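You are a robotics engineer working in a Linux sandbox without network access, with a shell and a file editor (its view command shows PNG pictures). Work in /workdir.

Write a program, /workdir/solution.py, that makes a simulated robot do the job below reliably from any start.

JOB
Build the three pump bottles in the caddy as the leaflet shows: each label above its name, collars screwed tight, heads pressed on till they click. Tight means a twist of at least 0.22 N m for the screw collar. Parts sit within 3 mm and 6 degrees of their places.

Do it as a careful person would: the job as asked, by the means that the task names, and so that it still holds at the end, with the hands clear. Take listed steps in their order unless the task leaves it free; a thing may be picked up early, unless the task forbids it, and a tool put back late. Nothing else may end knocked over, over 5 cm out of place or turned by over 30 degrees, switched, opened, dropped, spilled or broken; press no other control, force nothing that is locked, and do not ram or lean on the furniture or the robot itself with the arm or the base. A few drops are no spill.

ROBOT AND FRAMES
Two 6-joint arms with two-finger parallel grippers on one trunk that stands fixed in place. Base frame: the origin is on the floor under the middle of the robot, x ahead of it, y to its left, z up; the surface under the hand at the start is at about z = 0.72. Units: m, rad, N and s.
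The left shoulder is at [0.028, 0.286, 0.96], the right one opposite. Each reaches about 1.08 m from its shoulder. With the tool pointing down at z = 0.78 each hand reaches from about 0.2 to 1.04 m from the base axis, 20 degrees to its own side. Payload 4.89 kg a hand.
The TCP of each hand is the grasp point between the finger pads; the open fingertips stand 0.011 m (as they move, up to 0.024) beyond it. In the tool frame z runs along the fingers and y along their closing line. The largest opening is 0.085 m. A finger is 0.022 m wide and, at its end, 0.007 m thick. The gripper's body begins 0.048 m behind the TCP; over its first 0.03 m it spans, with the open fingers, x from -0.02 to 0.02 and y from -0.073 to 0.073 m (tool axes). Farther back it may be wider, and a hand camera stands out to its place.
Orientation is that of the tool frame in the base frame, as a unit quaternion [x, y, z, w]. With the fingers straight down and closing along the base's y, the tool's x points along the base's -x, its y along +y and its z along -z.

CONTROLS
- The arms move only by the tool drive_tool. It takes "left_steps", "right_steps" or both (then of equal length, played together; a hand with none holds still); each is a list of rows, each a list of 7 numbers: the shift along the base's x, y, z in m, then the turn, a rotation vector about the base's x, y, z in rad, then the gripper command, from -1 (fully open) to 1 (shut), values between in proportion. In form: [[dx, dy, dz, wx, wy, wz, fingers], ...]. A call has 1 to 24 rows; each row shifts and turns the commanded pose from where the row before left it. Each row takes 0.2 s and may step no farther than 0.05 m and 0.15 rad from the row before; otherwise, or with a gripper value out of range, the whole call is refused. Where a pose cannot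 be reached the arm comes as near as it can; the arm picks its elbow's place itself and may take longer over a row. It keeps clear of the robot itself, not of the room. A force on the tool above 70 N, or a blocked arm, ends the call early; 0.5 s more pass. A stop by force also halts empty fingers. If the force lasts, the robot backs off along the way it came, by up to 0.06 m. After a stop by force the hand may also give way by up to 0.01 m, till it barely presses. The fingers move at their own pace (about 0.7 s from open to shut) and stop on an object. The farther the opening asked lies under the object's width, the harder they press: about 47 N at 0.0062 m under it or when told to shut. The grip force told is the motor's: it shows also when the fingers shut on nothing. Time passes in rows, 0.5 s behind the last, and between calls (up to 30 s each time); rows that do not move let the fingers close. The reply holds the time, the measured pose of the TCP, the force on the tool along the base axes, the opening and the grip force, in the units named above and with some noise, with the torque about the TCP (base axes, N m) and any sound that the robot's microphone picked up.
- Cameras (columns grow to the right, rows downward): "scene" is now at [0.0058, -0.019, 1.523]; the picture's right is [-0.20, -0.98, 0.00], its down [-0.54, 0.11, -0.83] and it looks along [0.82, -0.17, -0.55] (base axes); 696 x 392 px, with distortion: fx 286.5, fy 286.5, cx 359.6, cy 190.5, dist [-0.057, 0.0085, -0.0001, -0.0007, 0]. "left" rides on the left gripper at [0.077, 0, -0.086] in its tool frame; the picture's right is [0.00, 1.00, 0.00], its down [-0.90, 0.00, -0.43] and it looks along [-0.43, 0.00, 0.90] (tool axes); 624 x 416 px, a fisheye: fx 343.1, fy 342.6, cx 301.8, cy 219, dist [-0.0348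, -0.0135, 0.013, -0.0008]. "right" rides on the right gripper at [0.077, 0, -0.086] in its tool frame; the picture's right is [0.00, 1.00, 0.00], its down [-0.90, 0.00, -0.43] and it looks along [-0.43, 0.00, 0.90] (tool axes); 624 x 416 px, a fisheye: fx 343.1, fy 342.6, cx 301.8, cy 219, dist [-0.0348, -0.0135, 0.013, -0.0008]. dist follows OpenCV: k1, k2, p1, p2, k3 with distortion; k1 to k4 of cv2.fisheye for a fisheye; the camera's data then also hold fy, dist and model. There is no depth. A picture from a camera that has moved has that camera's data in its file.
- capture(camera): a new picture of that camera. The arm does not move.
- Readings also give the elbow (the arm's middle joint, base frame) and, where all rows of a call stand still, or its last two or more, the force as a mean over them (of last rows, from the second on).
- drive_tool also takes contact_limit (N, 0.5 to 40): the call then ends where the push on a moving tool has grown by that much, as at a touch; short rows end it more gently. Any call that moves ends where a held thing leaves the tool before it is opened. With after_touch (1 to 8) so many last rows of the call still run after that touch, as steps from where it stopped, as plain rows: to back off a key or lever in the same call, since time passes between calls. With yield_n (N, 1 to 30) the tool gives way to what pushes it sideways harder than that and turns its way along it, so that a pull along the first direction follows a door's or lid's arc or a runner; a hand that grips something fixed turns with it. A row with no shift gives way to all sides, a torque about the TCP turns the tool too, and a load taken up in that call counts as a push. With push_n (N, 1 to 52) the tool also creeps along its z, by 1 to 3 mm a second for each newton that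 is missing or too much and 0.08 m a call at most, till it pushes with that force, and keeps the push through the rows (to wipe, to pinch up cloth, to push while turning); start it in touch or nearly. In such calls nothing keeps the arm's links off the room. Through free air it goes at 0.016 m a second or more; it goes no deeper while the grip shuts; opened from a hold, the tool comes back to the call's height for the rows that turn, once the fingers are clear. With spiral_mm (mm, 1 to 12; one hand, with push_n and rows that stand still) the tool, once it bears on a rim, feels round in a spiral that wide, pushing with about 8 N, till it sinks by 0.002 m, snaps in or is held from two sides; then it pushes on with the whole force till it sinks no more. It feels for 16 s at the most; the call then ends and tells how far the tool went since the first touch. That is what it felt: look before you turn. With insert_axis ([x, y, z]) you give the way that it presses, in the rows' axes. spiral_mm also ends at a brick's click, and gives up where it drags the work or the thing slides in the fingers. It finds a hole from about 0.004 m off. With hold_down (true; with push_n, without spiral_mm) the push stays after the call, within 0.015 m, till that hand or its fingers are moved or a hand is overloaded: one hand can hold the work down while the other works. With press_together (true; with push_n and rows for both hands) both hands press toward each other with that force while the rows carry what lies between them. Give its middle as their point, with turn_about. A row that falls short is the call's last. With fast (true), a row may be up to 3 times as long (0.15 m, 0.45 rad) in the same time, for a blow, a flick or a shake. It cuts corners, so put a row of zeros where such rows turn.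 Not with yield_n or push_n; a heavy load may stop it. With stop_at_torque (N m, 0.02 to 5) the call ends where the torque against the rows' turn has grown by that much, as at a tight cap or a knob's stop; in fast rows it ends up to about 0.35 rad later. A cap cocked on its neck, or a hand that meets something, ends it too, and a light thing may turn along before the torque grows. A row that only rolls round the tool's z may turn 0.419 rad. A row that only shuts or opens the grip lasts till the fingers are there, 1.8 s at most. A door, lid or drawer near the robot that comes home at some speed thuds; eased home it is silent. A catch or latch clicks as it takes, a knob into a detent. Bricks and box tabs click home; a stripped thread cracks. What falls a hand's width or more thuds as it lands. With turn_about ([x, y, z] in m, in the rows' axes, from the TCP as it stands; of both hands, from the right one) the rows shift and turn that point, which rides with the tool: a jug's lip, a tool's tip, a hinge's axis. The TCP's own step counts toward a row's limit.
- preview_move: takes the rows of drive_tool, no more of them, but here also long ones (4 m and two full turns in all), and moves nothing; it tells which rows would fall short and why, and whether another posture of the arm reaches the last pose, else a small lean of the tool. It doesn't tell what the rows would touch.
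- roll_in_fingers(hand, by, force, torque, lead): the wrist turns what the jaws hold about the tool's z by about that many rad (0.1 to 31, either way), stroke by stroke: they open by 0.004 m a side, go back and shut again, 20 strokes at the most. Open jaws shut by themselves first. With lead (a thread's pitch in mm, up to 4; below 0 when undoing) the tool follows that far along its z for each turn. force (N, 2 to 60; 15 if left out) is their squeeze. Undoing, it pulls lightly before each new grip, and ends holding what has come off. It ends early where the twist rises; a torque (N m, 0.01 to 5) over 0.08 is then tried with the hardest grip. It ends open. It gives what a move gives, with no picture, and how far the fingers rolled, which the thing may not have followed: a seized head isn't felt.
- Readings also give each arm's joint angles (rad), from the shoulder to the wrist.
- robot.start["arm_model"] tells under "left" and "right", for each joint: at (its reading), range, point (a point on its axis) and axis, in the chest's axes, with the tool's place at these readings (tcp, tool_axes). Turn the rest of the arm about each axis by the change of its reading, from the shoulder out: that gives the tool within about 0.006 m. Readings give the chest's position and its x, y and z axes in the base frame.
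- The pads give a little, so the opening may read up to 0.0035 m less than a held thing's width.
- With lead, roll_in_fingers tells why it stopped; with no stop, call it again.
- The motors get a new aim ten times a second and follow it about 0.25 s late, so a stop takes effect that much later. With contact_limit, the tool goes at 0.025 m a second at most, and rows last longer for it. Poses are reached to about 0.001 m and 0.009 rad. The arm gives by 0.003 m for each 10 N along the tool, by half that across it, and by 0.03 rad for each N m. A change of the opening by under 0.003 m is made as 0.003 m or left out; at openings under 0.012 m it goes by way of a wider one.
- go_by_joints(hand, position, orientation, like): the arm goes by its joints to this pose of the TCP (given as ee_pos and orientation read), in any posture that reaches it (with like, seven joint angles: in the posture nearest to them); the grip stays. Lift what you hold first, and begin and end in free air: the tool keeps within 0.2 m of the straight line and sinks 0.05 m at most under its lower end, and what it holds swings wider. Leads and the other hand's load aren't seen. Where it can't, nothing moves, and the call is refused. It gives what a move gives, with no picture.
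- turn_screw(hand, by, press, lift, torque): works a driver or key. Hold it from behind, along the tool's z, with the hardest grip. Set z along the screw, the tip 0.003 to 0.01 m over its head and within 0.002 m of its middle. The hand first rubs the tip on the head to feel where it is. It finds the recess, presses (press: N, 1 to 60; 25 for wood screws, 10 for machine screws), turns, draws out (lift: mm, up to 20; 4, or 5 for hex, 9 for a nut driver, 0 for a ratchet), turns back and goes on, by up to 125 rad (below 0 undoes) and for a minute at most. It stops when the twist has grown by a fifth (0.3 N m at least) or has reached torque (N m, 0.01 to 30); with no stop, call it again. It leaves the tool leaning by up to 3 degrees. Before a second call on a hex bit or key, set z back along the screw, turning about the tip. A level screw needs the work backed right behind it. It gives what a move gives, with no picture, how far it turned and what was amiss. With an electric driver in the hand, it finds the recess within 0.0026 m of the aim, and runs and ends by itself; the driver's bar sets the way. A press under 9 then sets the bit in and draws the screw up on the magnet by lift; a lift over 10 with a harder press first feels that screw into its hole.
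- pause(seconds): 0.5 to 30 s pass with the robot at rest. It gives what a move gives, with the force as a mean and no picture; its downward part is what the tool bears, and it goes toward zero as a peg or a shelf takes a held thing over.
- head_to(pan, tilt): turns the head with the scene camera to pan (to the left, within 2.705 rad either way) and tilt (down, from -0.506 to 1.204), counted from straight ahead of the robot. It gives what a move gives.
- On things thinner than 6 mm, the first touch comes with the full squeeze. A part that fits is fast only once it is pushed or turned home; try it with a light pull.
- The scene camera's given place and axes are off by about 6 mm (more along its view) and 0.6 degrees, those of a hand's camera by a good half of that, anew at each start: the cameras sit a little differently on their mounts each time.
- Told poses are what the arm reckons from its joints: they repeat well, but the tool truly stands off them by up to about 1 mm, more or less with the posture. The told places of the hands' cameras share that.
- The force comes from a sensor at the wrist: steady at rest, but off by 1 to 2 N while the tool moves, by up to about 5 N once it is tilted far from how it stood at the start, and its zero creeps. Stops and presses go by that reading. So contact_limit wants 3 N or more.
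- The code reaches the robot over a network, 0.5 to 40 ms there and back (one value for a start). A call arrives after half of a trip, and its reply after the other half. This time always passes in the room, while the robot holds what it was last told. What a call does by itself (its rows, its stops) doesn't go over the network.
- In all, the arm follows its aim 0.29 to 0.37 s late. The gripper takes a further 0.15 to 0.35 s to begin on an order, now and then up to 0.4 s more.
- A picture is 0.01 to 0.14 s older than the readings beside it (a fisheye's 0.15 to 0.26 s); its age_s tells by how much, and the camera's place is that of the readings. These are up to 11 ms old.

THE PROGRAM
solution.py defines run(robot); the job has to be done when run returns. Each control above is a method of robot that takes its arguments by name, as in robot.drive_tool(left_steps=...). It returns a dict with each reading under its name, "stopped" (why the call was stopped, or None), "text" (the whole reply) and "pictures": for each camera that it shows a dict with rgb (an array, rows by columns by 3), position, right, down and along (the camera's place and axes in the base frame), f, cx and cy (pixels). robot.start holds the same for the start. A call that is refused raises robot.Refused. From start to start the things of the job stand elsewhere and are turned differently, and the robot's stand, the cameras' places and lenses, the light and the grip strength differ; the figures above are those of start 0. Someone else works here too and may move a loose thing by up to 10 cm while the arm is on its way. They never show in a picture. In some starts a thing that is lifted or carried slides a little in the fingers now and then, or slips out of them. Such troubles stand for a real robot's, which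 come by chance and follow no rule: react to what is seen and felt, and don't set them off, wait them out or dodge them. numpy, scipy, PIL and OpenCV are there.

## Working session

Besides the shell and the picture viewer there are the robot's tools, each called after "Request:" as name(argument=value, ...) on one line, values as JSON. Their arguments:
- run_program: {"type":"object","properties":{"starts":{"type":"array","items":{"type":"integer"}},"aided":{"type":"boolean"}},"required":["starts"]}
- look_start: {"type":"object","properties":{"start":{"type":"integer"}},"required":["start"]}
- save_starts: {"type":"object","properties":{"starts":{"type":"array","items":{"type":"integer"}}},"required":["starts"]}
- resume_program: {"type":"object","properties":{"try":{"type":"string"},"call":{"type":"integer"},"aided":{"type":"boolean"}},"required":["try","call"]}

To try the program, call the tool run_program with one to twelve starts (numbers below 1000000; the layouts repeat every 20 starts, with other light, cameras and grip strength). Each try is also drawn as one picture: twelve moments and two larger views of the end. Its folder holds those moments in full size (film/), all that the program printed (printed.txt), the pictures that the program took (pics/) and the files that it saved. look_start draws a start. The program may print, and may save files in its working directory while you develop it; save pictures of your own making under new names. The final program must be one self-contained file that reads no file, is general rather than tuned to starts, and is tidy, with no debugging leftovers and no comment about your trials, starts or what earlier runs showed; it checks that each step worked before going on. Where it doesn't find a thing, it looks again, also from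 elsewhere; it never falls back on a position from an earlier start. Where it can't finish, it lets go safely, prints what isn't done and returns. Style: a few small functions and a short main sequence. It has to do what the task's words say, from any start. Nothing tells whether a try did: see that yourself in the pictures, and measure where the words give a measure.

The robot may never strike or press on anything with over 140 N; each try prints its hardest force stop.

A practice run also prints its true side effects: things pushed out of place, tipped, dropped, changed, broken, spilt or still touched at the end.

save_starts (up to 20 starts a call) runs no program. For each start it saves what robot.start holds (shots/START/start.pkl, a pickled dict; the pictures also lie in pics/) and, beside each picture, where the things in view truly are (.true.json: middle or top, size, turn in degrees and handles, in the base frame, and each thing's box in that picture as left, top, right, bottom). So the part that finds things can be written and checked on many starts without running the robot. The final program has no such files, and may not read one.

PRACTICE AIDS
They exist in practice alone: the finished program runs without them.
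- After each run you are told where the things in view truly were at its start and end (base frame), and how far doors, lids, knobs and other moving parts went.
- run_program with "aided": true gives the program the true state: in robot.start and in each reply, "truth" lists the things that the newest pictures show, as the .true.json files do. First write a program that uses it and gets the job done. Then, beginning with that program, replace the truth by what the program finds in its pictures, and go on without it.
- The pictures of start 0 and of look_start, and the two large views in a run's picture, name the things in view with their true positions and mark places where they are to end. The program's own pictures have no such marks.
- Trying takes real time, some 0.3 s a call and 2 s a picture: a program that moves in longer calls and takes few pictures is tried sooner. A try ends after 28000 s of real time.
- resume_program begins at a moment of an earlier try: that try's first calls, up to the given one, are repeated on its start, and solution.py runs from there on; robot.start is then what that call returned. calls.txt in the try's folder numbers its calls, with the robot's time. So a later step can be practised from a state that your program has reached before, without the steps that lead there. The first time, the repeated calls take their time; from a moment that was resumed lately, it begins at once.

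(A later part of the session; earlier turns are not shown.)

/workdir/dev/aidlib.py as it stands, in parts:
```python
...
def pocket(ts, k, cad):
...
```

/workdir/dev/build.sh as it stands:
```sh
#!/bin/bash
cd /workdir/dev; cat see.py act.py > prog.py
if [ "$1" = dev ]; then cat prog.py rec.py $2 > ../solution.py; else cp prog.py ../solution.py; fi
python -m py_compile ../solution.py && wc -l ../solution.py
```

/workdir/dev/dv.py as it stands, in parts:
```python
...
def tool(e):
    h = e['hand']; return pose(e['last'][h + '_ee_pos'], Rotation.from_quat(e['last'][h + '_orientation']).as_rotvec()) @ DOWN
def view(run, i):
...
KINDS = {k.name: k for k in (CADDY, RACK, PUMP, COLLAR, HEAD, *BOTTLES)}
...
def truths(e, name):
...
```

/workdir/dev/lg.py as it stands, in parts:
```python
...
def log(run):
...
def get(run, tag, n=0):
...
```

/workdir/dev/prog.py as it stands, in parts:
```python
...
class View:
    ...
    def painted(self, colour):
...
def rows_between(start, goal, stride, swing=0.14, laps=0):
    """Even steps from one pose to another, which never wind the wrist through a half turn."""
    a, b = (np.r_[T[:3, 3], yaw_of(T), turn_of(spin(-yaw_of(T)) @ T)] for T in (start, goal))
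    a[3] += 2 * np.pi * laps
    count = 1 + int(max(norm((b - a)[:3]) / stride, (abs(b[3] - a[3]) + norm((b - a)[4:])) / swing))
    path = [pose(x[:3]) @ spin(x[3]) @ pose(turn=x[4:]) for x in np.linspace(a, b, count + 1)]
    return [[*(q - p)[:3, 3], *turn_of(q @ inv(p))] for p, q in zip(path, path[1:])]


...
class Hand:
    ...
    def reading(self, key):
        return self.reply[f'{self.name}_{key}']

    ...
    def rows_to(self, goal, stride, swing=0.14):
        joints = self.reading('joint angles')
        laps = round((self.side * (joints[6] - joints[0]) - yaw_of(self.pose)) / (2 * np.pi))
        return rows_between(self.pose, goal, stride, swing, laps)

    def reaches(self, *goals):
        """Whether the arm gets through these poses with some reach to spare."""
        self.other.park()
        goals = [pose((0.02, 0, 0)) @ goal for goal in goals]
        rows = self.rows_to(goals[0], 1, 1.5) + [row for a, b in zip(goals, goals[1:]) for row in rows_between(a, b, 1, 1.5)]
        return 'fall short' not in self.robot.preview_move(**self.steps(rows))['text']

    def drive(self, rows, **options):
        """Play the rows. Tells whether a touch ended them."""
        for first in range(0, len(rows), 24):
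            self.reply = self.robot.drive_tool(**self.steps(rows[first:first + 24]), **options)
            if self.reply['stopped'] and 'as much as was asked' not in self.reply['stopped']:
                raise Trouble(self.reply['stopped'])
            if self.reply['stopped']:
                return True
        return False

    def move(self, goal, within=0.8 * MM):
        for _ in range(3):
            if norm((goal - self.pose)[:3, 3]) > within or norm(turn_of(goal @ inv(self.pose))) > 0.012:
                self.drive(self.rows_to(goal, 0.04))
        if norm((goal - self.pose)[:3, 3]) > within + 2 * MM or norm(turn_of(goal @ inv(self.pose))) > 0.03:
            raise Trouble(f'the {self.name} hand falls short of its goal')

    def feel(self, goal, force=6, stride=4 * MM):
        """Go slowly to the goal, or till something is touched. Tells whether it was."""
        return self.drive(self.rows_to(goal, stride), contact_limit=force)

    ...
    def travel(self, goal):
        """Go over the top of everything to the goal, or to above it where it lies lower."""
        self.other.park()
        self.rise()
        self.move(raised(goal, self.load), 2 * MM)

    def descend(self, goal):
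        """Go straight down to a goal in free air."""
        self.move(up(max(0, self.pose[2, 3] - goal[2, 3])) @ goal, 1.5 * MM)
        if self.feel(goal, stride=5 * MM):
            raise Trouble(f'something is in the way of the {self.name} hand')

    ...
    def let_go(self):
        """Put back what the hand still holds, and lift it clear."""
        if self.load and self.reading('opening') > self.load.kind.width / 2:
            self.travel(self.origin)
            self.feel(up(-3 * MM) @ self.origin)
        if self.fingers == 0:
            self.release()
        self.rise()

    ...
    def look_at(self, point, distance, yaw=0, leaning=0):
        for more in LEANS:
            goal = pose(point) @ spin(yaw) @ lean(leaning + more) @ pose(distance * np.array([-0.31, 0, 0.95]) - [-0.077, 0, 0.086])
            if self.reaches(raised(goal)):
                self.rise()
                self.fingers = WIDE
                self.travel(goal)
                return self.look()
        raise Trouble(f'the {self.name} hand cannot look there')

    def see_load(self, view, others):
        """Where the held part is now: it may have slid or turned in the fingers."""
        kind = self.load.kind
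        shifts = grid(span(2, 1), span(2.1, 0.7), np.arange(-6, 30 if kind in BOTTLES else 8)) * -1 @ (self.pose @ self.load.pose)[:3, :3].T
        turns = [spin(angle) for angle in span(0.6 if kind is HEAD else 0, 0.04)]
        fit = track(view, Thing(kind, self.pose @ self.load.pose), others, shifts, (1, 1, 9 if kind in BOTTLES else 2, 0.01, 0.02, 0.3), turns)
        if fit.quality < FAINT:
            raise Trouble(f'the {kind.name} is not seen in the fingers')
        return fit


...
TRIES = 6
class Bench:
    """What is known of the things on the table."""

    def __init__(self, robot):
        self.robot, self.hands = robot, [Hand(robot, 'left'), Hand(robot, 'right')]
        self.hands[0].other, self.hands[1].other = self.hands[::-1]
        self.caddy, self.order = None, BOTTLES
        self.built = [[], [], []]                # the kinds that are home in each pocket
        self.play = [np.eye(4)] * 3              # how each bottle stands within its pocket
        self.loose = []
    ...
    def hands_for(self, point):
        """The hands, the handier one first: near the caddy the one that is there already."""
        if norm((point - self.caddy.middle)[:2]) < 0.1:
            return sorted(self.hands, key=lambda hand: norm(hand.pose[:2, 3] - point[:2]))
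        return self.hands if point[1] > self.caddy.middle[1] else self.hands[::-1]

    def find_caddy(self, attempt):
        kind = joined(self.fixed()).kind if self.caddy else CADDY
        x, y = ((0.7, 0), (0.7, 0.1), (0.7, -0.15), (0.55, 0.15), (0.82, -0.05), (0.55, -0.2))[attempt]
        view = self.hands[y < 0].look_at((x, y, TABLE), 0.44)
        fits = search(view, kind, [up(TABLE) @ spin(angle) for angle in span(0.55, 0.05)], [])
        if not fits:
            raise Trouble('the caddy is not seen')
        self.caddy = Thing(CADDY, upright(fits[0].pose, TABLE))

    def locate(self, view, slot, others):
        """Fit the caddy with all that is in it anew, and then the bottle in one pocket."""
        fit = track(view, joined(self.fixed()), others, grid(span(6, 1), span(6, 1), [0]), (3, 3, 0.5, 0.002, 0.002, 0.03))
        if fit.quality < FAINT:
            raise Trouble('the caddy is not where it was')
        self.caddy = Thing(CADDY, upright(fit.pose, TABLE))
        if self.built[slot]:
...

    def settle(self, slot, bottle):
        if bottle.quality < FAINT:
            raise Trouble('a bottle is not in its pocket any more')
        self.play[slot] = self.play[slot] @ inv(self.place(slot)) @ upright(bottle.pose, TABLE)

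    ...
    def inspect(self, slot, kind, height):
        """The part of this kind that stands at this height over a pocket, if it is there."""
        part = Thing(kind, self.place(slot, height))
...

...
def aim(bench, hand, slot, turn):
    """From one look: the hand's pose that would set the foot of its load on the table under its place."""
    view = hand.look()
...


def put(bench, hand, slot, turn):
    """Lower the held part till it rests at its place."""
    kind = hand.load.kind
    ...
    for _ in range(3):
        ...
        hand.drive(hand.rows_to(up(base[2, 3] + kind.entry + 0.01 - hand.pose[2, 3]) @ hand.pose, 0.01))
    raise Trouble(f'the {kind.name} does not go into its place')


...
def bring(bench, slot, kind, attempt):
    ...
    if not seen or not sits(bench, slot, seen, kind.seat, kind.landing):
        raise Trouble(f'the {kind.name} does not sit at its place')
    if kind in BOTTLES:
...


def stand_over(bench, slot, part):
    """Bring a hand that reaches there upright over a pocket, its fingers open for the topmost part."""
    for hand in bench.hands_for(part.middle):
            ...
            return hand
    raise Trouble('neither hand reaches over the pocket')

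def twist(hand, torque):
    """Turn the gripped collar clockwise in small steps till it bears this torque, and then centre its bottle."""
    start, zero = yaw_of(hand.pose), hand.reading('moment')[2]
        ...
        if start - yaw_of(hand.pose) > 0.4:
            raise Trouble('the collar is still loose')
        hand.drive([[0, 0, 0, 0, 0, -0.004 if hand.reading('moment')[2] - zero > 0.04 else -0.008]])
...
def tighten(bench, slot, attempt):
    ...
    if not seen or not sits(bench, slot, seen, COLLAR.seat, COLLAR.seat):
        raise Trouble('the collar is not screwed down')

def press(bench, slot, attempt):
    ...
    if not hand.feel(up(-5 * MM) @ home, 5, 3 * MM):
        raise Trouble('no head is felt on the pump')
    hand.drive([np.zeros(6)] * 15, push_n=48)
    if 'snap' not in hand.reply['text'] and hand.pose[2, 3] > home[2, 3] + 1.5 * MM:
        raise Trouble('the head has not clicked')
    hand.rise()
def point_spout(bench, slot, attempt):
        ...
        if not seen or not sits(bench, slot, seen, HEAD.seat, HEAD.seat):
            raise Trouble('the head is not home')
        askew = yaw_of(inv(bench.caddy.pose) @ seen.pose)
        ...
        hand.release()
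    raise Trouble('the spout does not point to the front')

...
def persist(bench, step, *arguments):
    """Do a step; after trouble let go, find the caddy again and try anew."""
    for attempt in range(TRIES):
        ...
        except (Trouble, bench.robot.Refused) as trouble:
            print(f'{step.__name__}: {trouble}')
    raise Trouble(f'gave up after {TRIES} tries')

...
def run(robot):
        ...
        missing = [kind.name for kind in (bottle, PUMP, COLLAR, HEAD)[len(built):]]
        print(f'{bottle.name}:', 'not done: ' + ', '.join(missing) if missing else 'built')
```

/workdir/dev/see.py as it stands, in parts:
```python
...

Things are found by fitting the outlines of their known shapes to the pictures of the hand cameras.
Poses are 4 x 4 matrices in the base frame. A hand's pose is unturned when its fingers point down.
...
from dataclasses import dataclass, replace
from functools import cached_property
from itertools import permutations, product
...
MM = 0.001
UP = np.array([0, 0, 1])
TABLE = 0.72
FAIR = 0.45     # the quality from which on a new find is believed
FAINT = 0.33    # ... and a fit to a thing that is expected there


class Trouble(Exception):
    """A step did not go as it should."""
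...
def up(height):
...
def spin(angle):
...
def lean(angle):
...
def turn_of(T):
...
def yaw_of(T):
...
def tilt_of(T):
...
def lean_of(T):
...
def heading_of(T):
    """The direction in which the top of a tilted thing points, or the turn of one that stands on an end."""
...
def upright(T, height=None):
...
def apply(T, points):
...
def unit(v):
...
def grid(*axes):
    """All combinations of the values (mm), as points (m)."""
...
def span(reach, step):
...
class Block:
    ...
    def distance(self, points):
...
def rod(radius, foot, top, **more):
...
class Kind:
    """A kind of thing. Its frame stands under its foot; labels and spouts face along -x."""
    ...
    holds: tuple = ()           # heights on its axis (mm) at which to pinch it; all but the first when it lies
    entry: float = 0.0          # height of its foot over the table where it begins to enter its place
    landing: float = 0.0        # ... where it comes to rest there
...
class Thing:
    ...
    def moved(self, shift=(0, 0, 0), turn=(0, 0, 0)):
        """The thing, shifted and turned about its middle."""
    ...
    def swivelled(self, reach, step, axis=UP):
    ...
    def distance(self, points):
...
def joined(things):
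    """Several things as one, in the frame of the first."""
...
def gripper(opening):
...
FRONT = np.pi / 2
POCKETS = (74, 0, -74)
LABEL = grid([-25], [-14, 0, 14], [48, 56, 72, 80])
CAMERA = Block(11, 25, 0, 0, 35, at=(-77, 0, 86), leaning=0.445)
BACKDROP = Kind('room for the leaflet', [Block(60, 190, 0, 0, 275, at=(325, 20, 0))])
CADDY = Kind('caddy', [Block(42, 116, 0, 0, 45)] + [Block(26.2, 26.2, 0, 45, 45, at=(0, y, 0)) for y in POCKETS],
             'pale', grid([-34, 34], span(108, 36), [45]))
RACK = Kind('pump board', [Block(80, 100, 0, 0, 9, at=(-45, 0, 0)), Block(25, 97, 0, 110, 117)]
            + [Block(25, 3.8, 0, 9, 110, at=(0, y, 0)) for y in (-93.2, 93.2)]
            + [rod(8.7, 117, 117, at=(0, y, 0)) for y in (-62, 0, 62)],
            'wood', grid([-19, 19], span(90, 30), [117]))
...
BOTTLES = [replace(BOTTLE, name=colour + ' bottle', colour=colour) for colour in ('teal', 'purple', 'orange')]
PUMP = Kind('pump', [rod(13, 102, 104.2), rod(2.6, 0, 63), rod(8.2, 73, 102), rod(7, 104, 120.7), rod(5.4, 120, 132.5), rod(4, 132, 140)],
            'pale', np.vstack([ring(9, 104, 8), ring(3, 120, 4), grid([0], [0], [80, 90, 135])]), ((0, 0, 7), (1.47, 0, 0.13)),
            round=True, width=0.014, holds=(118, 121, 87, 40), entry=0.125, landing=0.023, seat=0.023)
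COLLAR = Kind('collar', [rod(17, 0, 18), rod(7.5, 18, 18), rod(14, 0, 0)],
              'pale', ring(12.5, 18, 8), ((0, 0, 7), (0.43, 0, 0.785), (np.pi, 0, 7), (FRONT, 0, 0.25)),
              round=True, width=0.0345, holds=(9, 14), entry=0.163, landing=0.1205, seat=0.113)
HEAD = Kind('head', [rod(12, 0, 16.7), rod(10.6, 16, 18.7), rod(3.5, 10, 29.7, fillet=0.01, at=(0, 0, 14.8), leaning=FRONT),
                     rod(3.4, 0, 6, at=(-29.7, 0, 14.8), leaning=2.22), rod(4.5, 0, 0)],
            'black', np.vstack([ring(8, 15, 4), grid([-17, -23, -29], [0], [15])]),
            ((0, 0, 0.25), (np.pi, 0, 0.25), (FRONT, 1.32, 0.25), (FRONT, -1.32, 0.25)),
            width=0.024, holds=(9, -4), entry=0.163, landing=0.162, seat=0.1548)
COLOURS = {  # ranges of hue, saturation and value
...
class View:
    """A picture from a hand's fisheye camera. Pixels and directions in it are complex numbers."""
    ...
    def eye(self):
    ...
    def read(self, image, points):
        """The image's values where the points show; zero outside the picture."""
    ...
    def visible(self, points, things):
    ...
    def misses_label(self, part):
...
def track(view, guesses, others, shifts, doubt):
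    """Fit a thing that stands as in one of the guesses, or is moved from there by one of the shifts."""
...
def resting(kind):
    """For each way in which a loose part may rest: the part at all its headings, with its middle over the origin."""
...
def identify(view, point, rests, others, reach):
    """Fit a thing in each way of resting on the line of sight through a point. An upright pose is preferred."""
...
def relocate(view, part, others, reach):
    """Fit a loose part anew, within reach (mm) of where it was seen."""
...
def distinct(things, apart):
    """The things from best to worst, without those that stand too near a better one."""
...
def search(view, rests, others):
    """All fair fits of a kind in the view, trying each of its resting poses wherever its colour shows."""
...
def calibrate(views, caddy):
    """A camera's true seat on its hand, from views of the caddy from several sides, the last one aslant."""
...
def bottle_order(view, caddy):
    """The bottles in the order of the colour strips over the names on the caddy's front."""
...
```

```bash
cd /workdir/dev; cat > act.py <<'E'


# ---------------------------------------------------------------- hands

DOWN = pose(turn=(0, np.pi, 0))
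WIDE = 0.085
SLACK = 0.011           # how much wider than a part the fingers open
SKY = TABLE + 0.19      # nothing of the job stands this high
LEANS = (0, 0.25, 0.45, 0.65, 0.8, 0.88, 0.96)


@cache
def body(opening):
    return Kind('hand', gripper(opening).blocks + [CAMERA])


def rows_between(start, goal, stride, swing=0.14, laps=0):
    """Even steps from one pose to another, which never wind the wrist through a half turn."""
    a, b = (np.r_[T[:3, 3], yaw_of(T), turn_of(spin(-yaw_of(T)) @ T)] for T in (start, goal))
    a[3] += 2 * np.pi * laps
    count = 1 + int(max(norm((b - a)[:3]) / stride, (abs(b[3] - a[3]) + norm((b - a)[4:])) / swing))
    path = [pose(x[:3]) @ spin(x[3]) @ pose(turn=x[4:]) for x in np.linspace(a, b, count + 1)]
    return [[*(q - p)[:3, 3], *turn_of(q @ inv(p))] for p, q in zip(path, path[1:])]


def lowest(T, load=None):
    """The height of the lowest point of a hand in this pose and of its load."""
    return min(apply(T, shell)[:, 2].min() for shell in (body(0).shell, *([load.shell] if load else [])))


def raised(T, load=None):
    return up(max(0, SKY - lowest(T, load))) @ T


class Hand:
    def __init__(self, robot, name):
        self.robot, self.name, self.reply = robot, name, robot.start
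        self.side = 1 if name == 'left' else -1
        self.home = pose((0.5, 0.44 * self.side, TABLE + 0.3))
        self.mount, self.fingers = np.eye(4), WIDE
        self.load = None      # the part in the fingers, in the hand's frame
        self.way = None       # how that part was taken
        self.outlet = None    # the pose through which the hand has to leave
        self.other = None

    def reading(self, key):
        return self.reply[f'{self.name}_{key}']

    @property
    def pose(self):
        return pose(self.reading('ee_pos'), Rotation.from_quat(self.reading('orientation')).as_rotvec()) @ DOWN

    def wrist(self, T):
        """The middles of the wrist's joints when the hand has this pose."""
        middle = apply(T, 0.242 * UP)
        x, y = middle[:2] - (0.06, 0.42 * self.side)
        outward = apply(spin(np.arctan2(y, x) + self.side * np.arcsin(0.134 / max(np.hypot(x, y), 0.134))), [0, self.side, 0])
        back = 0.1 * self.side * unit(np.cross(T[:3, 2], outward))
        return middle + np.array([0 * back, back, back + 0.064 * outward, back + 0.128 * outward])

    def steps(self, rows):
        return {self.name + '_steps': [[*map(float, row), 1 - 2 * self.fingers / WIDE] for row in rows]}

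    def rows_to(self, goal, stride, swing=0.14):
        joints = self.reading('joint angles')
        laps = round((self.side * (joints[6] - joints[0]) - yaw_of(self.pose)) / (2 * np.pi))
        return rows_between(self.pose, goal, stride, swing, laps)

    def reaches(self, *goals):
        """Whether the arm gets through these poses with some reach to spare."""
        self.other.park()
        goals = [pose((0.02, 0, 0)) @ goal for goal in goals]
        rows = self.rows_to(goals[0], 1, 1.5) + [row for a, b in zip(goals, goals[1:]) for row in rows_between(a, b, 1, 1.5)]
        return 'fall short' not in self.robot.preview_move(**self.steps(rows))['text']

    def drive(self, rows, **options):
        """Play the rows. Tells whether a touch ended them."""
        for first in range(0, len(rows), 24):
            self.reply = self.robot.drive_tool(**self.steps(rows[first:first + 24]), **options)
            if self.reply['stopped'] and 'as much as was asked' not in self.reply['stopped']:
                raise Trouble(self.reply['stopped'])
            if self.reply['stopped']:
                return True
        return False

    def move(self, goal, within=0.8 * MM):
        for _ in range(3):
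            if norm((goal - self.pose)[:3, 3]) > within or norm(turn_of(goal @ inv(self.pose))) > 0.012:
                self.drive(self.rows_to(goal, 0.04))
        if norm((goal - self.pose)[:3, 3]) > within + 2 * MM or norm(turn_of(goal @ inv(self.pose))) > 0.03:
            raise Trouble(f'the {self.name} hand falls short of its goal')

    def feel(self, goal, force=6, stride=4 * MM):
        """Go slowly to the goal, or till something is touched. Tells whether it was."""
        return self.drive(self.rows_to(goal, stride), contact_limit=force)

    def rise(self):
        if self.outlet is not None and self.outlet[2, 3] > self.pose[2, 3] + 2 * MM:
            self.drive(self.rows_to(self.outlet, 0.025))
        self.outlet = None
        if raised(self.pose, self.load)[2, 3] > self.pose[2, 3] + 2 * MM:
            self.drive(self.rows_to(raised(self.pose, self.load), 0.025))

    def park(self):
        self.rise()
        self.move(self.home, 5 * MM)

    def travel(self, goal):
        """Go over the top of everything to the goal, or to above it where it lies lower."""
        self.other.park()
        self.rise()
        self.move(raised(goal, self.load), 2 * MM)

    def approach(self, goal):
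        """Go slowly to a goal in free air."""
        if norm((goal - self.pose)[:3, 3]) > 3 * MM and self.feel(goal, stride=5 * MM):
            raise Trouble(f'something is in the way of the {self.name} hand')

    def descend(self, goal):
        self.move(up(max(0, self.pose[2, 3] - goal[2, 3])) @ goal, 1.5 * MM)
        self.approach(goal)

    def enter(self, outlet):
        self.travel(outlet)
        self.approach(outlet)
        self.outlet = outlet

    def set_fingers(self, opening):
        self.fingers = min(opening, WIDE)
        self.drive([np.zeros(6)])

    def clasp(self, narrowest, widest):
        self.set_fingers(0)
        if not narrowest - 4 * MM < self.reading('opening') < widest + 4 * MM:
            raise Trouble(f'the {self.name} hand has not closed on its part')

    def release(self):
        self.load = None
        self.set_fingers(self.reading('opening') + SLACK)

    def let_go(self):
        """Put back what the hand still holds, and lift it clear."""
        self.reply = self.robot.pause(seconds=1)
        if self.load and self.reading('opening') > 3 * MM:
            self.enter(self.way.outlet)
            self.feel(up(-3 * MM) @ self.way.grip)
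        if self.fingers == 0:
            self.release()
        self.rise()

    def look(self):
        self.reply = self.robot.pause(seconds=0.5)
        picture = self.robot.capture(camera=self.name)['pictures'][self.name]
        return View(picture, Thing(gripper(self.reading('opening')), self.pose), self.mount)

    def look_at(self, point, distance, yaw=0, leaning=0):
        for more in LEANS[:4]:
            goal = pose(point) @ spin(yaw) @ lean(leaning + more) @ pose(distance * np.array([-0.31, 0, 0.95]) - [-0.077, 0, 0.086])
            if self.reaches(raised(goal)):
                self.rise()
                self.fingers = WIDE
                self.travel(goal)
                return self.look()
        raise Trouble(f'the {self.name} hand cannot look there')

    def see_load(self, view, others):
        """Where the held part is now: it may have slid or turned in the fingers."""
        kind, part = self.load.kind, Thing(self.load.kind, self.pose @ self.load.pose)
        if kind is HEAD:
            guesses = part.swivelled(0.6, 0.04)
        else:
            guesses = part.swivelled(0.09 if tilt_of(self.way.part.pose) > 0.1 else 0, 0.02, self.pose[:3, 1])
        shifts = grid(span(2, 1), span(2.1, 0.7), np.arange(-6, 30 if kind in BOTTLES else 8)) * -1 @ part.pose[:3, :3].T
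        fit = track(view, guesses, others, shifts, (1, 1, 9 if kind in BOTTLES else 2, 0.01, 0.02, 0.3))
        if fit.quality < FAINT:
            raise Trouble(f'the {kind.name} is not seen in the fingers')
        return fit


# ---------------------------------------------------------------- the table

CADDY_LOOKOUTS = ((0.7, 0), (0.7, 0.1), (0.7, -0.15), (0.8, -0.05), (0.62, 0.02), (0.62, -0.15))
LOOKOUTS = (    # spots to look at, ahead of the caddy and to one side of it, and the hand's yaw and lean
    (0.06, 0.24, 0, 0), (0.04, 0.22, 0, 0.45), (-0.1, 0.14, 0, 0), (0.14, 0.06, 0, 0), (0.06, 0.24, 1.2, 0.1),
    (0.06, 0.16, -1.2, 0.1), (-0.02, 0.42, 0, 0), (-0.1, -0.16, 0, 0), (0.08, -0.22, 0, 0))


def in_turn(choices, first):
    return choices[first % len(choices):] + choices[:first % len(choices)]


class Bench:
    """What is known of the things on the table."""

    def __init__(self, robot):
        self.robot, self.hands = robot, [Hand(robot, 'left'), Hand(robot, 'right')]
        self.hands[0].other, self.hands[1].other = self.hands[::-1]
        self.caddy, self.order = None, BOTTLES
        self.built = [[], [], []]                # the kinds that are home in each pocket
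        self.play = [np.eye(4)] * 3              # how each bottle stands within its pocket
        self.loose = []

    def place(self, slot, height=0):
        return self.caddy.pose @ pose((0, POCKETS[slot] * MM, height)) @ self.play[slot]

    def stack(self, slot):
        return [Thing(kind, self.place(slot, kind.seat)) for kind in self.built[slot]]

    def fixed(self):
        return [self.caddy] + [thing for slot in range(3) for thing in self.stack(slot)]

    def around(self, part):
        others = [thing for thing in self.loose if thing.kind is not part.kind or norm(thing.middle - part.middle) > 0.02]
        return [Thing(BACKDROP, self.caddy.pose), *self.fixed(), *others]

    def hands_for(self, point):
        """The hands, the handier one first: near the caddy the one that is there already."""
        if norm((point - self.caddy.middle)[:2]) < 0.1:
            return sorted(self.hands, key=lambda hand: norm(hand.pose[:2, 3] - point[:2]))
        return self.hands if point[1] > self.caddy.middle[1] else self.hands[::-1]

    def look_at(self, point, *how):
        return self.hands_for(point)[0].look_at(point, *how)

    def find_caddy(self, attempt):
        caddy = Thing(joined(self.fixed()).kind if self.caddy else CADDY, up(TABLE))
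        for x, y in in_turn(CADDY_LOOKOUTS, attempt):
            fits = search(self.hands[y < 0].look_at((x, y, TABLE), 0.44), [caddy.swivelled(0.55, 0.05)], [])
            if fits:
                self.caddy = Thing(CADDY, upright(fits[0].pose, TABLE))
                return
        raise Trouble('the caddy is not seen')

    def locate(self, view, slot, others):
        """Fit the caddy with all that is in it anew, and then the bottle in one pocket."""
        fit = track(view, [joined(self.fixed())], others, grid(span(6, 1), span(6, 1), [0]), (3, 3, 0.5, 0.002, 0.002, 0.03))
        if fit.quality < FAINT:
            raise Trouble('the caddy is not where it was')
        self.caddy = Thing(CADDY, upright(fit.pose, TABLE))
        if self.built[slot]:
            others = [*others, self.caddy, *(thing for other in {0, 1, 2} - {slot} for thing in self.stack(other))]
            self.settle(slot, track(view, [joined(self.stack(slot))], others, grid(span(3, 1), span(3, 1), [0]), (2, 2, 0.3, 0.002, 0.002, 0.05)))

    def settle(self, slot, bottle):
        if bottle.quality < FAINT:
            raise Trouble('a bottle is not in its pocket any more')
        self.play[slot] = self.play[slot] @ inv(self.place(slot)) @ upright(bottle.pose, TABLE)

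    def survey(self, side, lookout, wanted=None):
        """Look at one side of the caddy and take stock of the loose things. The wanted kind may also have fallen over."""
        x, y, yaw, leaning = lookout
        spot = apply(self.caddy.pose, [x, side * y, 0])
        view = self.look_at(spot, 0.42, side * yaw, leaning)
        unseen, self.loose = [thing for thing in self.loose if norm((thing.middle - spot)[:2]) > 0.2], []
        for kind in (RACK, *BOTTLES, PUMP, COLLAR, HEAD):
            count = (1 if kind in (RACK, *BOTTLES) else 3) - sum(kind in kinds for kinds in self.built)
            rests = [Thing(RACK, up(TABLE)).swivelled(0.55, 0.05)] if kind is RACK else resting(kind)
            others = [Thing(BACKDROP, self.caddy.pose), *self.fixed(), *self.loose]
            fits = search(view, rests[:1], others) if count else []
            if kind is wanted and len(fits) < count:
                fits += search(view, rests, others)
            self.loose += distinct(fits + [thing for thing in unseen if thing.kind is kind], 20 * MM)[:count]

    def examine(self, part, reach, yaw=0, leaning=0.3):
        """How a loose part rests, seen from close by; for a standing bottle from the side that shows its label."""
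        others = self.around(part)
        for side in (yaw, 1.4, -1.4, 2.6):
            view = self.look_at(part.middle, 0.22, side, leaning)
            seen = identify(view, part.middle, resting(part.kind), others, reach)
            while seen.quality > 0.4 and not fits_between(seen.shell, others, -1 * MM) and norm(seen.middle - part.middle) < 0.02:
                seen = seen.moved(unit(view.eye - seen.middle) * MM)
            if not view.misses_label(seen):
                return seen if seen.quality > 0.4 else None

    def find(self, kind, attempt):
        """The loose parts of this kind, one by one, looked for from ever other places."""
        side = -1 if kind in (PUMP, HEAD) else 1
        for lookout in in_turn(LOOKOUTS, attempt // 2):
            self.survey(side, lookout, kind)
            for part in in_turn([thing for thing in self.loose if thing.kind is kind] or [None], attempt // 2):
                seen = part and self.examine(part, 8, side * lookout[2], max(lookout[3], 0.3))
                if seen:
                    yield seen

    def inspect(self, slot, kind, height, attempt=0):
        """The part of this kind that stands at this height over a pocket, if it is there."""
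        part = Thing(kind, self.place(slot, height))
        view = self.look_at(part.middle, 0.2, (0, 0.3, -0.3)[attempt % 3], 0.4)
        self.locate(view, slot, [part])
        guesses = Thing(kind, self.place(slot, height)).swivelled(3.2 if kind is HEAD else 0 if kind.round else 0.07, 0.06)
        fit = track(view, guesses, self.fixed(), grid(span(2, 1), span(2, 1), span(8, 1)), (1, 1, 5, 0.02, 0.02, 0.3))
        return fit if fit.quality > FAINT else None

    def sits(self, slot, part, highest):
        """Whether a part that was seen stands over its pocket, with its foot between its seat and this height."""
        miss = inv(self.place(slot)) @ part.pose
        return norm(miss[:2, 3]) < 2.5 * MM and part.kind.seat - 2 * MM < miss[2, 3] < highest + 2 * MM and tilt_of(miss) < 0.08

    def let_go(self):
        for hand in self.hands:
            hand.let_go()


# ---------------------------------------------------------------- planning a move

@dataclass
class Way:
    """A way to move a part. Its poses are those of the hand."""
    part: Thing
    grip: np.ndarray
    width: float                # of the part between the fingers
    aside: np.ndarray           # the hand's lean when it sets the part aside, or None if the part goes to its place
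    cost: float
    outlet: np.ndarray = None   # where the hand is clear of what stands near the part
    end: np.ndarray = None

    @property
    def load(self):
        return Thing(self.part.kind, inv(self.grip) @ self.part.pose)


def fits_between(points, things, margin):
    """Whether the points keep this far from all the things."""
    for thing in things:
        near = ((points > thing.shell.min(0) - abs(margin)) & (points < thing.shell.max(0) + abs(margin))).all(1)
        if near.any() and thing.distance(points[near]).min() < margin:
            return False
    return True


def swept(shell, path):
    """The points that a shell passes along straight lines through these poses."""
    shifts = np.vstack([np.linspace(a[:3, 3], b[:3, 3], 2 + int(norm((b - a)[:3, 3]) / 0.008)) for a, b in zip(path, path[1:])])
    return (shell @ path[0][:3, :3].T + shifts[:, None]).reshape(-1, 3)


def has_room(hand, width, path, things):
    shell = body(round(width + SLACK, 3)).shell
    things = [*things, Thing(ARM, hand.other.home)]
    return (lowest(path[0]) > TABLE - 1 * MM and fits_between(hand.wrist(path[0]), things, 0.055)
            and fits_between(apply(path[0], shell), things, 1 * MM) and fits_between(swept(shell, path), things, 1 * MM))


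def grips(part):
    """The level poses of a hand that pinch a part well inside the pads, each with the width between them."""
    holds = apply(part.pose, grid([0], [0], part.kind.holds))
    floor = max(holds[0, 2] - 13 * MM, part.shell[:, 2].min() + 0.5 * MM)
    for hold, turn, leaning in product(holds if part.lies else holds[:1], span(3.2, np.pi / 12)[1:], np.union1d(LEANS, np.negative(LEANS))):
        pads = pose((*hold[:2], floor + (2 + 7 * np.cos(leaning) + 11 * abs(np.sin(leaning))) * MM))
        grip = pads @ spin(heading_of(part.pose) + turn) @ lean(leaning) @ up(0.016)
        x, y, z = apply(inv(grip), part.shell).T
        inset = np.minimum(11 * MM - np.abs(x), z + 23 * MM)
        between, held = y[inset > -1.5 * MM], y[inset > 2 * MM]
        if len(held) and np.ptp(between) < min(np.ptp(held) + 1.5 * MM, WIDE - SLACK):
            yield grip @ pose((0, (between.min() + between.max()) / 2, 0)), np.ptp(between)


def ways(part):
    """Ways to take a part to its place; failing that to stand it up, to turn it on its side or to get it into the open."""
    kind, tilt = part.kind, tilt_of(part.pose)
    for grip, width in grips(part):
        held, leaning = inv(part.pose) @ grip, lean_of(grip)
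        square = abs(width / kind.width - 1) < 0.15 and abs(held[2, 1]) < 0.13
        askew = 0 if kind.round else abs(yaw_of(held))
        cost = 0.25 * abs(yaw_of(grip))
        if square and tilt_of(held) < 0.85 and askew < 0.55 and (kind is PUMP or not part.lies):
            yield Way(part, grip, width, None, cost + abs(lean_of(held) - kind.leaning) + (lean_of(held) < -0.1) + 0.5 * askew)
        for swing in (0, (tilt if tilt < 2.2 else FRONT) * -np.sign(leaning)) if square and kind is not PUMP else (0,):
            way = Way(part, grip, width, lean(leaning + swing), cost + 10 + abs(leaning) + 2 * (not square) + (leaning + swing < -0.1))
            rest = Thing(kind, way.aside @ way.load.pose)
            way.cost += 10 * tilt_of(rest.pose) + 200 * (rest.middle[2] - lowest(way.aside, way.load))
            if abs(leaning + swing) < 0.97 and (tilt_of(rest.pose) < tilt - 0.3 if swing else part.lies or kind is not PUMP):
                yield way


def free_ends(bench, hand, way, things):
    """Poses of the hand that set its part down on free table in front of the caddy; a lying part points sideways."""
    rest = Thing(way.part.kind, way.aside @ way.load.pose)
    for y, yaw in product((0.08, 0.2, -0.05), (0, 0.8, -0.8, 1.6, -1.6)):
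        spot = bench.caddy.pose @ pose((-0.14, hand.side * y, 0)) @ spin(yaw + hand.side * FRONT * rest.lies - heading_of(rest.pose))
        end = spot @ pose((*-rest.middle[:2], -lowest(way.aside, way.load))) @ way.aside
        if fits_between(apply(end, way.load.shell), things, 0.025):
            yield end


def plan(bench, part, slot):
    """The plainest way to move a part for which a hand has room and reach, and that hand."""
    things, seated = bench.around(part), part.middle[2] > TABLE + 0.058
    options = list(ways(part))
    for rank, way in sorted(product((0, 1), options), key=lambda option: 3 * option[0] + option[1].cost):
        hand = bench.hands_for(part.middle)[rank]
        way.outlet = up(0.17) @ way.grip if seated else way.grip @ up(0.09 / max(abs(np.sin(lean_of(way.grip))), 0.53))
        path = [way.grip, way.outlet, raised(way.outlet, way.load)]
        if not (has_room(hand, way.width, path, [part, *things]) and (seated or fits_between(swept(way.load.shell, path), things, -3 * MM))
                and hand.reaches(path[2], *path)):
            continue
        turn = spin(-yaw_of(inv(way.load.pose)) * part.kind.round)
        ends = [bench.place(slot, part.kind.landing) @ turn @ inv(way.load.pose)] if way.aside is None else free_ends(bench, hand, way, things)
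        for way.end in ends:
            if has_room(hand, way.width, [way.end, raised(way.end)], things) and hand.reaches(path[2], raised(way.end, way.load), way.end):
                return hand, way


# ---------------------------------------------------------------- steps

def pick(bench, hand, way):
    def follow(seen):
        return pose(seen.middle) @ spin(yaw_of(seen.pose @ inv(way.part.pose))) @ pose(-way.part.middle) @ way.grip

    kind, others, outward = way.part.kind, bench.around(way.part), unit((way.outlet - way.grip)[:3, 3])
    hand.fingers = way.width + SLACK
    hand.enter(way.outlet)
    hand.approach(pose(0.06 * outward) @ way.grip)
    part = relocate(hand.look(), way.part, others, 6)
    if part.quality < FAINT:
        raise Trouble(f'the {kind.name} is not where it was')
    hand.move(pose(0.06 * outward) @ follow(part))
    blocked = hand.feel(follow(part), stride=5 * MM)
    closer = relocate(hand.look(), part, others, 4)
    part = closer if closer.quality > FAINT else part
    shortfall = (hand.pose - follow(part))[:3, 3] @ outward
    if shortfall > 8 * MM:
        raise Trouble(f'the fingers do not get down round the {kind.name}')
    hand.move(pose((shortfall + blocked * MM) * outward) @ follow(part))
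    hand.clasp(way.width if way.aside is None else min(way.width, kind.width) - 2 * MM, way.width)
    held = inv(hand.pose) @ part.pose
    hand.load = Thing(kind, held @ spin(yaw_of(inv(held)) * kind.round))
    hand.outlet = hand.pose @ inv(way.grip) @ way.outlet
    hand.way = replace(way, grip=hand.pose, outlet=hand.outlet)


def set_aside(bench, hand):
    """Set the held part down on the table, and see how it has come to rest."""
    hand.travel(hand.way.end)
    hand.feel(up(-8 * MM) @ hand.way.end, 4)
    part = Thing(hand.load.kind, hand.pose @ hand.load.pose)
    hand.release()
    return bench.examine(part.moved(UP * (TABLE - part.shell[:, 2].min())), 24)


def fetch(bench, parts, slot):
    """Take one of the parts in a grip that suits its place. One that rests awkwardly is first set aside in a better way."""
    for part in parts:
        for _ in range(5):
            hand, way = (part and plan(bench, part, slot)) or (None, None)
            if not hand:
                break
            pick(bench, hand, way)
            if way.aside is None:
                return hand
            bench.loose = [thing for thing in bench.loose if thing in bench.around(part)]
            part = set_aside(bench, hand)
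    raise Trouble('no such part is seen that a hand could take')


def aim(bench, hand, slot):
    """From one look: the hand's pose that would set the foot of its load on the table under its place."""
    view = hand.look()
    part = hand.see_load(view, bench.fixed())
    bench.locate(view, slot, [part])
    return bench.place(slot) @ inv(part.pose) @ hand.pose


def put(bench, hand, slot):
    """Lower the held part till it rests at its place."""
    kind = hand.load.kind
    hand.travel(bench.place(slot) @ inv(hand.load.pose))
    base = aim(bench, hand, slot)
    for _ in range(3):
        hand.descend(up(kind.entry + 0.01) @ base)
        for _ in range(3):
            base = aim(bench, hand, slot)
            miss = inv(hand.pose) @ up(kind.entry + 0.01) @ base
            hand.move(hand.pose @ miss)
            if norm(miss[:3, 3]) < 1.5 * MM and norm(turn_of(miss)) < 0.03:
                break
        for _ in range(3):
            hand.feel(up(kind.landing - 6 * MM) @ base, *((3, 2 * MM) if kind is HEAD else ()))
            if hand.pose[2, 3] < base[2, 3] + kind.landing + 2 * MM:
                return
        base = aim(bench, hand, slot)
        if hand.pose[2, 3] < base[2, 3] + kind.landing + 2 * MM:
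            return
        hand.drive(hand.rows_to(up(base[2, 3] + kind.entry + 0.01 - hand.pose[2, 3]) @ hand.pose, 0.01))
    raise Trouble(f'the {kind.name} does not go into its place')


def bring(bench, slot, kind, attempt):
    """Fetch a part and set it on its place. One that is there already but sits badly is set anew."""
    seen = attempt and bench.inspect(slot, kind, kind.landing, attempt)
    if not seen or not bench.sits(slot, seen, kind.landing):
        hand = fetch(bench, [seen] if seen else bench.find(kind, attempt), slot)
        put(bench, hand, slot)
        if kind is HEAD:
            hand.feel(up(-0.022) @ hand.pose, 28, 1 * MM)
        hand.release()
        seen = bench.inspect(slot, kind, kind.landing)
    if not seen or not bench.sits(slot, seen, kind.landing):
        raise Trouble(f'the {kind.name} does not sit at its place')
    if kind in BOTTLES:
        bench.settle(slot, seen)


def stand_over(bench, slot, part):
    """Bring a hand that reaches there upright over a pocket, its fingers open for the topmost part."""
    for hand in bench.hands_for(part.middle):
        if hand.reaches(raised(bench.place(slot))):
            hand.fingers = part.kind.width + SLACK
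            hand.travel(bench.place(slot))
            bench.locate(hand.look(), slot, [part])
            return hand
    raise Trouble('neither hand reaches over the pocket')


def twist(hand, torque):
    """Turn the gripped collar clockwise in small steps till it bears this torque, and then centre its bottle."""
    start, zero = yaw_of(hand.pose), hand.reading('moment')[2]
    while hand.reading('moment')[2] - zero < torque:
        if start - yaw_of(hand.pose) > 0.7:
            raise Trouble('the collar is still loose')
        hand.drive([[0, 0, 0, 0, 0, -0.004 if hand.reading('moment')[2] - zero > 0.08 else -0.008]])
    hand.drive([[0, 0, 0, 0, 0, 0.03]] * 2)


def tighten(bench, slot, attempt):
    hand = stand_over(bench, slot, Thing(COLLAR, bench.place(slot, COLLAR.landing)))
    hand.descend(bench.place(slot, COLLAR.landing + 0.025))
    hand.reply = bench.robot.roll_in_fingers(hand=hand.name, by=22, force=7, torque=0.08, lead=3)
    hand.move(bench.place(slot, COLLAR.seat + 0.026))
    hand.clasp(COLLAR.width, COLLAR.width)
    twist(hand, 0.36)
    hand.release()
    seen = bench.inspect(slot, COLLAR, COLLAR.seat, attempt)
    if not seen or not bench.sits(slot, seen, COLLAR.seat):
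        raise Trouble('the collar is not screwed down')


def press(bench, slot, attempt):
    hand = stand_over(bench, slot, Thing(HEAD, bench.place(slot, HEAD.landing)))
    home = bench.place(slot, HEAD.seat + 0.0427)    # the shut fingertips lie on a head that is home
    hand.set_fingers(0)
    hand.descend(up(0.013) @ home)
    if not hand.feel(up(-5 * MM) @ home, 5, 3 * MM):
        raise Trouble('no head is felt on the pump')
    hand.drive([np.zeros(6)] * 15, push_n=48)
    if 'snap' not in hand.reply['text'] and hand.pose[2, 3] > home[2, 3] + 1.5 * MM:
        raise Trouble('the head has not clicked')
    hand.rise()


def point_spout(bench, slot, attempt):
    for _ in range(5):
        seen = bench.inspect(slot, HEAD, HEAD.seat, attempt)
        if not seen or not bench.sits(slot, seen, HEAD.seat):
            raise Trouble('the head is not home')
        askew = yaw_of(inv(bench.caddy.pose) @ seen.pose)
        if abs(askew) < 0.06:
            return
        hand = stand_over(bench, slot, seen)
        across = askew - np.pi * round(askew / np.pi)
        start = upright(bench.place(slot, HEAD.seat + 0.026)) @ spin(across - yaw_of(bench.play[slot]))
        end = start @ spin(-np.clip(askew, -1.2, 1.2))
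        hand.descend(start)
        hand.clasp(HEAD.width, HEAD.width)
        hand.drive(hand.rows_to(end @ spin(-0.06 * np.sign(askew)), 1, 0.03))    # past the bottle's play in its pocket
        hand.move(end)
        hand.release()
    raise Trouble('the spout does not point to the front')


def get_ready(bench, attempt):
    """Find the caddy, calibrate both cameras on it, read its strips and take stock of the pump board."""
    bench.find_caddy(attempt)
    for hand in bench.hands:
        top = apply(bench.caddy.pose, [0, 0.03 * hand.side, 0.045])
        hand.mount = np.eye(4)
        views = [hand.look_at(top, 0.29, yaw * hand.side) for yaw in (1.5, -1.5, 0)] + [hand.look_at(top, 0.22, 0, 0.65)]
        hand.mount, caddy = calibrate(views, bench.caddy)
        bench.caddy = Thing(CADDY, upright(caddy.pose, TABLE))
    bench.order = bottle_order(views[-1], caddy)
    bench.survey(-1, LOOKOUTS[0])


def persist(bench, step, *arguments):
    """Do a step; after trouble let go, find the caddy again and try anew."""
    for attempt in range(TRIES):
        try:
            if attempt:
                bench.let_go()
            if attempt > 1 and step is not get_ready:
                bench.find_caddy(attempt - 2)
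            return step(bench, *arguments, attempt)
        except (Trouble, bench.robot.Refused) as trouble:
            print(f'{step.__name__}: {trouble}')
    raise Trouble(f'gave up after {TRIES} tries')


def build(bench):
    persist(bench, get_ready)
    for kinds, finish in ((bench.order, []), ([PUMP] * 3, []), ([COLLAR] * 3, [tighten]), ([HEAD] * 3, [press, point_spout])):
        for slot, kind in enumerate(kinds):
            persist(bench, bring, slot, kind)
            for step in finish:
                persist(bench, step, slot)
            bench.built[slot].append(kind)


def run(robot):
    bench = Bench(robot)
    for stage in (lambda: build(bench), bench.let_go, *(hand.park for hand in bench.hands)):
        try:
            stage()
        except (Trouble, robot.Refused) as trouble:
            print(trouble)
    for bottle, built in zip(bench.order, bench.built):
        missing = [kind.name for kind in (bottle, PUMP, COLLAR, HEAD)[len(built):]]
        print(f'{bottle.name}:', 'not done: ' + ', '.join(missing) if missing else 'built')
E
python - <<'E'
s = open('see.py').read()
def rep(a, b, n=1):
    global s
    assert s.count(a) == n, (a, s.count(a))
    s = s.replace(a, b)
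rep("from functools import cached_property", "from functools import cache, cached_property")
rep("# ... and a fit to a thing that is expected there\n", "# ... and a fit to a thing that is expected there\nTRIES = 8       # for each step\n")
rep("BACKDROP = ", "ARM = Kind('parked arm', [rod(110, -20, 400)])\nBACKDROP = ")
rep("    entry: float = 0.0 ", "    leaning: float = 0.0        # the hand's best lean on it\n    entry: float = 0.0 ")
rep("holds=(9, -4), entry", "holds=(9, -4), leaning=0.4, entry")
open('see.py', 'w').write(s)
E
./build.sh; cat > t4.py <<'E'
from dv import *
import glob, os
# close looks on logged parts
runs = [os.path.basename(d) for d in sorted(glob.glob('/workdir/runs/020_*'))][int(sys.argv[1])::2]
for run in runs:
    out=[]
    for i, e in enumerate(log(run)):
        if e['tag'].endswith('find/look_at'):
            f = [f for f in fits(run)[0] if f['pic'] == i]
            if not f: continue
            f=f[-1]; K = KINDS[f['kind']]; v = view(run, i); t0 = time.time()
            r = identify(v, Thing(K, f['pose']).middle, resting(K), [], 8); name = K.name.split()[-1]
            tt=truths(e, name)
            if not tt: continue
            T, t = min(tt, key=lambda t: norm(t[0][:3, 3] - r.pose[:3, 3]))
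            dy=0 if K.round else (np.degrees(yaw_of(r.pose) - yaw_of(T))+180)%360-180
            err=(r.pose - T)[:3, 3] * 1e3
            bad = abs(dy)>6 or abs(np.degrees(tilt_of(r.pose))-(t.get('tilt') or 0))>8 or r.quality<.45 or v.misses_label(r) or norm(err)>6
            print('BAD' if bad else 'ok', run[4:], i, name, err.round(1), 'yaw %.0f tilt %.0f/%d q %.2f (was %.2f) %.1fs' % (dy, np.degrees(tilt_of(r.pose)), t.get('tilt') or 0, r.quality, f['q'], time.time() - t0), v.misses_label(r))
E
export OMP_NUM_THREADS=1 OPENBLAS_NUM_THREADS=1; (python t4.py 0 > /tmp/a0 2>&1 & python t4.py 1 > /tmp/a1 2>&1; wait); cat /tmp/a0 /tmp/a1 | grep -c ok; cat /tmp/a0 /tmp/a1 | grep -v "^ok" | head -30; head -13 /tmp/a0
```

```text
1083 ../solution.py
138
BAD start11 47 pump [ 1.9 -0.4 -1.3] yaw 0 tilt 0/0 q 0.44 (was 0.51) 0.9s False
BAD start14 25 bottle [ 0.8 -0.4  0.8] yaw -90 tilt 0/0 q 0.73 (was 0.73) 0.9s True
BAD start14 48 pump [ 0.9 -2.7 -1.3] yaw 0 tilt 0/0 q 0.37 (was 0.55) 0.9s False
BAD start20 11 bottle [-0.3  1.5  0.2] yaw -0 tilt 0/0 q 0.69 (was 0.69) 0.9s True
BAD start20 25 bottle [0.1 1.1 0.4] yaw -0 tilt 0/0 q 0.75 (was 0.75) 0.9s True
BAD start20 49 pump [ 1.3  2.1 -0.5] yaw 0 tilt 0/0 q 0.41 (was 0.50) 0.9s False
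BAD start39 33 pump [ 2.5 -0.3 -2.5] yaw 0 tilt 0/0 q 0.45 (was 0.51) 0.8s False
BAD start39 40 pump [ 1.  -0.8 -1. ] yaw 0 tilt 0/0 q 0.43 (was 0.52) 0.8s False
BAD start39 50 pump [ 0.9 -0.3 -0.3] yaw 0 tilt 0/0 q 0.42 (was 0.52) 0.8s False
BAD start21 26 bottle [0.9 0.7 0.1] yaw 0 tilt 0/0 q 0.61 (was 0.63) 0.9s True
BAD start21 58 pump [ 0.8  1.1 -0. ] yaw 0 tilt 0/0 q 0.41 (was 0.53) 0.9s False
ok start11 11 bottle [ 0.9 -0.5  0.7] yaw -1 tilt 0/0 q 0.64 (was 0.64) 0.9s False
ok start11 19 bottle [ 1.2 -0.4  0.4] yaw -1 tilt 0/0 q 0.66 (was 0.66) 0.9s False
ok start11 26 bottle [ 0.7 -0.6  0.7] yaw -1 tilt 0/0 q 0.71 (was 0.71) 0.9s False
ok start11 33 pump [ 1.8 -1.3 -1.2] yaw 0 tilt 0/0 q 0.50 (was 0.58) 0.9s False
ok start11 40 pump [ 1.6 -0.7 -1.4] yaw 0 tilt 0/0 q 0.47 (was 0.55) 0.9s False
BAD start11 47 pump [ 1.9 -0.4 -1.3] yaw 0 tilt 0/0 q 0.44 (was 0.51) 0.9s False
ok start11 54 collar [ 1.7 -1.  -1.8] yaw 0 tilt 0/0 q 0.76 (was 0.76) 0.5s False
ok start11 64 collar [ 1.9 -0.4 -1.8] yaw 0 tilt 0/0 q 0.80 (was 0.80) 0.5s False
ok start11 73 collar [ 1.4 -0.4 -2.1] yaw 0 tilt 0/0 q 0.73 (was 0.73) 0.4s False
ok start11 78 collar [ 1.6 -0.4 -1.9] yaw 0 tilt 0/0 q 0.75 (was 0.76) 0.4s False
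ok start11 87 head [ 2.2 -1.1 -3.5] yaw -1 tilt 0/0 q 0.66 (was 0.63) 1.3s False
ok start11 96 head [ 2.2 -0.7 -3.5] yaw 0 tilt 0/0 q 0.64 (was 0.61) 1.3s False
ok start11 105 head [ 2.3 -1.  -4.2] yaw -1 tilt 0/0 q 0.63 (was 0.59) 1.3s False
```

```bash
cd /workdir/dev; export OMP_NUM_THREADS=1; cat > t5.py <<'E'
from dv import *
for run,i in (('020_start14',25),('020_start20',11),('020_start20',25),('020_start21',26),('020_start14',48),('020_start20',49),('020_start21',58),('020_start39',50)):
    f = [f for f in fits(run)[0] if f['pic'] == i][-1]; K = KINDS[f['kind']]; v = view(run, i); t=Thing(K,f['pose'])
    P=apply(t.pose, LABEL if K in BOTTLES else K.spots)
    print(run,i,K.name,'H',v.read(v.hsv[...,0],P).round().astype(int),'\n   S',v.read(v.hsv[...,1],P),'\n   V',v.read(v.hsv[...,2],P), v.read(v.painted['pale'],P)*1, v.visible(P,[t])*1)
E
python t5.py; python dv.py 0.8 4 020_start14:25:bottle 020_start20:11:bottle 020_start21:26:bottle 020_start14:48:pump
```

```text
020_start14 25 orange bottle H [35 37 36 38 36 36 37 37 37 37 37 35] 
   S [0.23 0.21 0.22 0.2  0.24 0.23 0.22 0.23 0.24 0.24 0.25 0.25] 
   V [0.69 0.68 0.57 0.69 0.61 0.63 0.63 0.65 0.61 0.59 0.45 0.6 ] [1 1 1 1 1 1 1 1 1 1 1 1] [1 1 1 1 1 1 1 1 1 1 1 1]
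020_start20 11 teal bottle H [32 31 30 32 31 30 29 30 30 30 30 30] 
   S [0.32 0.32 0.33 0.32 0.35 0.35 0.35 0.35 0.36 0.37 0.38 0.35] 
   V [0.65 0.64 0.53 0.65 0.55 0.57 0.46 0.61 0.54 0.52 0.44 0.54] [1 1 0 1 0 0 0 0 0 0 0 0] [1 1 1 1 1 1 1 1 1 1 1 1]
020_start20 25 orange bottle H [30 30 30 30 29 30 30 30 30 30 30 30] 
   S [0.34 0.33 0.34 0.33 0.36 0.33 0.34 0.34 0.36 0.35 0.37 0.35] 
   V [0.71 0.69 0.57 0.72 0.61 0.66 0.64 0.67 0.63 0.62 0.48 0.61] [0 1 0 0 0 0 0 0 0 0 0 0] [1 1 1 1 1 1 1 1 1 1 1 1]
020_start21 26 purple bottle H [31 33 35 33 32 35 35 34 34 36 35 34] 
   S [0.37 0.38 0.39 0.33 0.36 0.34 0.34 0.32 0.3  0.33 0.37 0.3 ] 
   V [0.51 0.5  0.46 0.48 0.47 0.47 0.45 0.47 0.45 0.48 0.43 0.49] [0 0 0 0 0 0 0 1 1 0 0 1] [1 1 1 1 1 1 1 1 1 1 1 1]
020_start14 48 pump H [34 36 35 36 35 37 33 32 32 32 35 32 29 36 35] 
   S [0.16 0.17 0.2  0.2  0.17 0.31 0.33 0.24 0.33 0.33 0.31 0.32 0.45 0.19 0.3 ] 
   V [0.64 0.53 0.37 0.41 0.52 0.31 0.39 0.52 0.41 0.37 0.35 0.37 0.33 0.38 0.38] [1 1 1 1 1 1 1 1 0 0 1 1 0 1 1] [1 1 1 1 1 0 0 1 0 0 0 0 0 0 0]
020_start20 49 pump H [29 32 31 32 29 28 31 28 32 31 33 27 27 31 29] 
   S [0.15 0.21 0.18 0.17 0.15 0.13 0.12 0.14 0.19 0.24 0.17 0.15 0.38 0.15 0.14] 
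   V [0.61 0.63 0.79 0.71 0.7  0.68 0.63 0.62 0.52 0.53 0.59 0.54 0.48 0.7  0.72] [1 1 1 1 1 1 1 1 1 1 1 1 0 1 1] [0 0 1 1 1 1 1 0 0 0 0 0 0 0 0]
020_start21 58 pump H [31 33 32 32 32 32 32 31 34 35 32 32 29 32 34] 
   S [0.24 0.22 0.16 0.17 0.17 0.18 0.2  0.23 0.3  0.26 0.24 0.28 0.47 0.17 0.2 ] 
   V [0.75 0.67 0.83 0.8  0.81 0.82 0.75 0.76 0.59 0.6  0.7  0.68 0.61 0.8  0.81] [1 1 1 1 1 1 1 1 1 1 1 1 0 1 1] [0 0 1 1 1 1 1 0 0 0 0 0 0 0 0]
020_start39 50 pump H [37 39 45 41 43 48 42 39 40 39 40 39 30 41 39] 
   S [0.13 0.18 0.11 0.1  0.09 0.09 0.09 0.1  0.13 0.2  0.16 0.11 0.43 0.09 0.12] 
   V [0.63 0.63 0.81 0.79 0.81 0.73 0.65 0.67 0.61 0.57 0.57 0.62 0.5  0.81 0.75] [1 1 1 1 1 1 1 1 1 1 1 1 0 1 1] [0 0 1 1 1 1 1 0 0 0 0 0 0 0 0]
```

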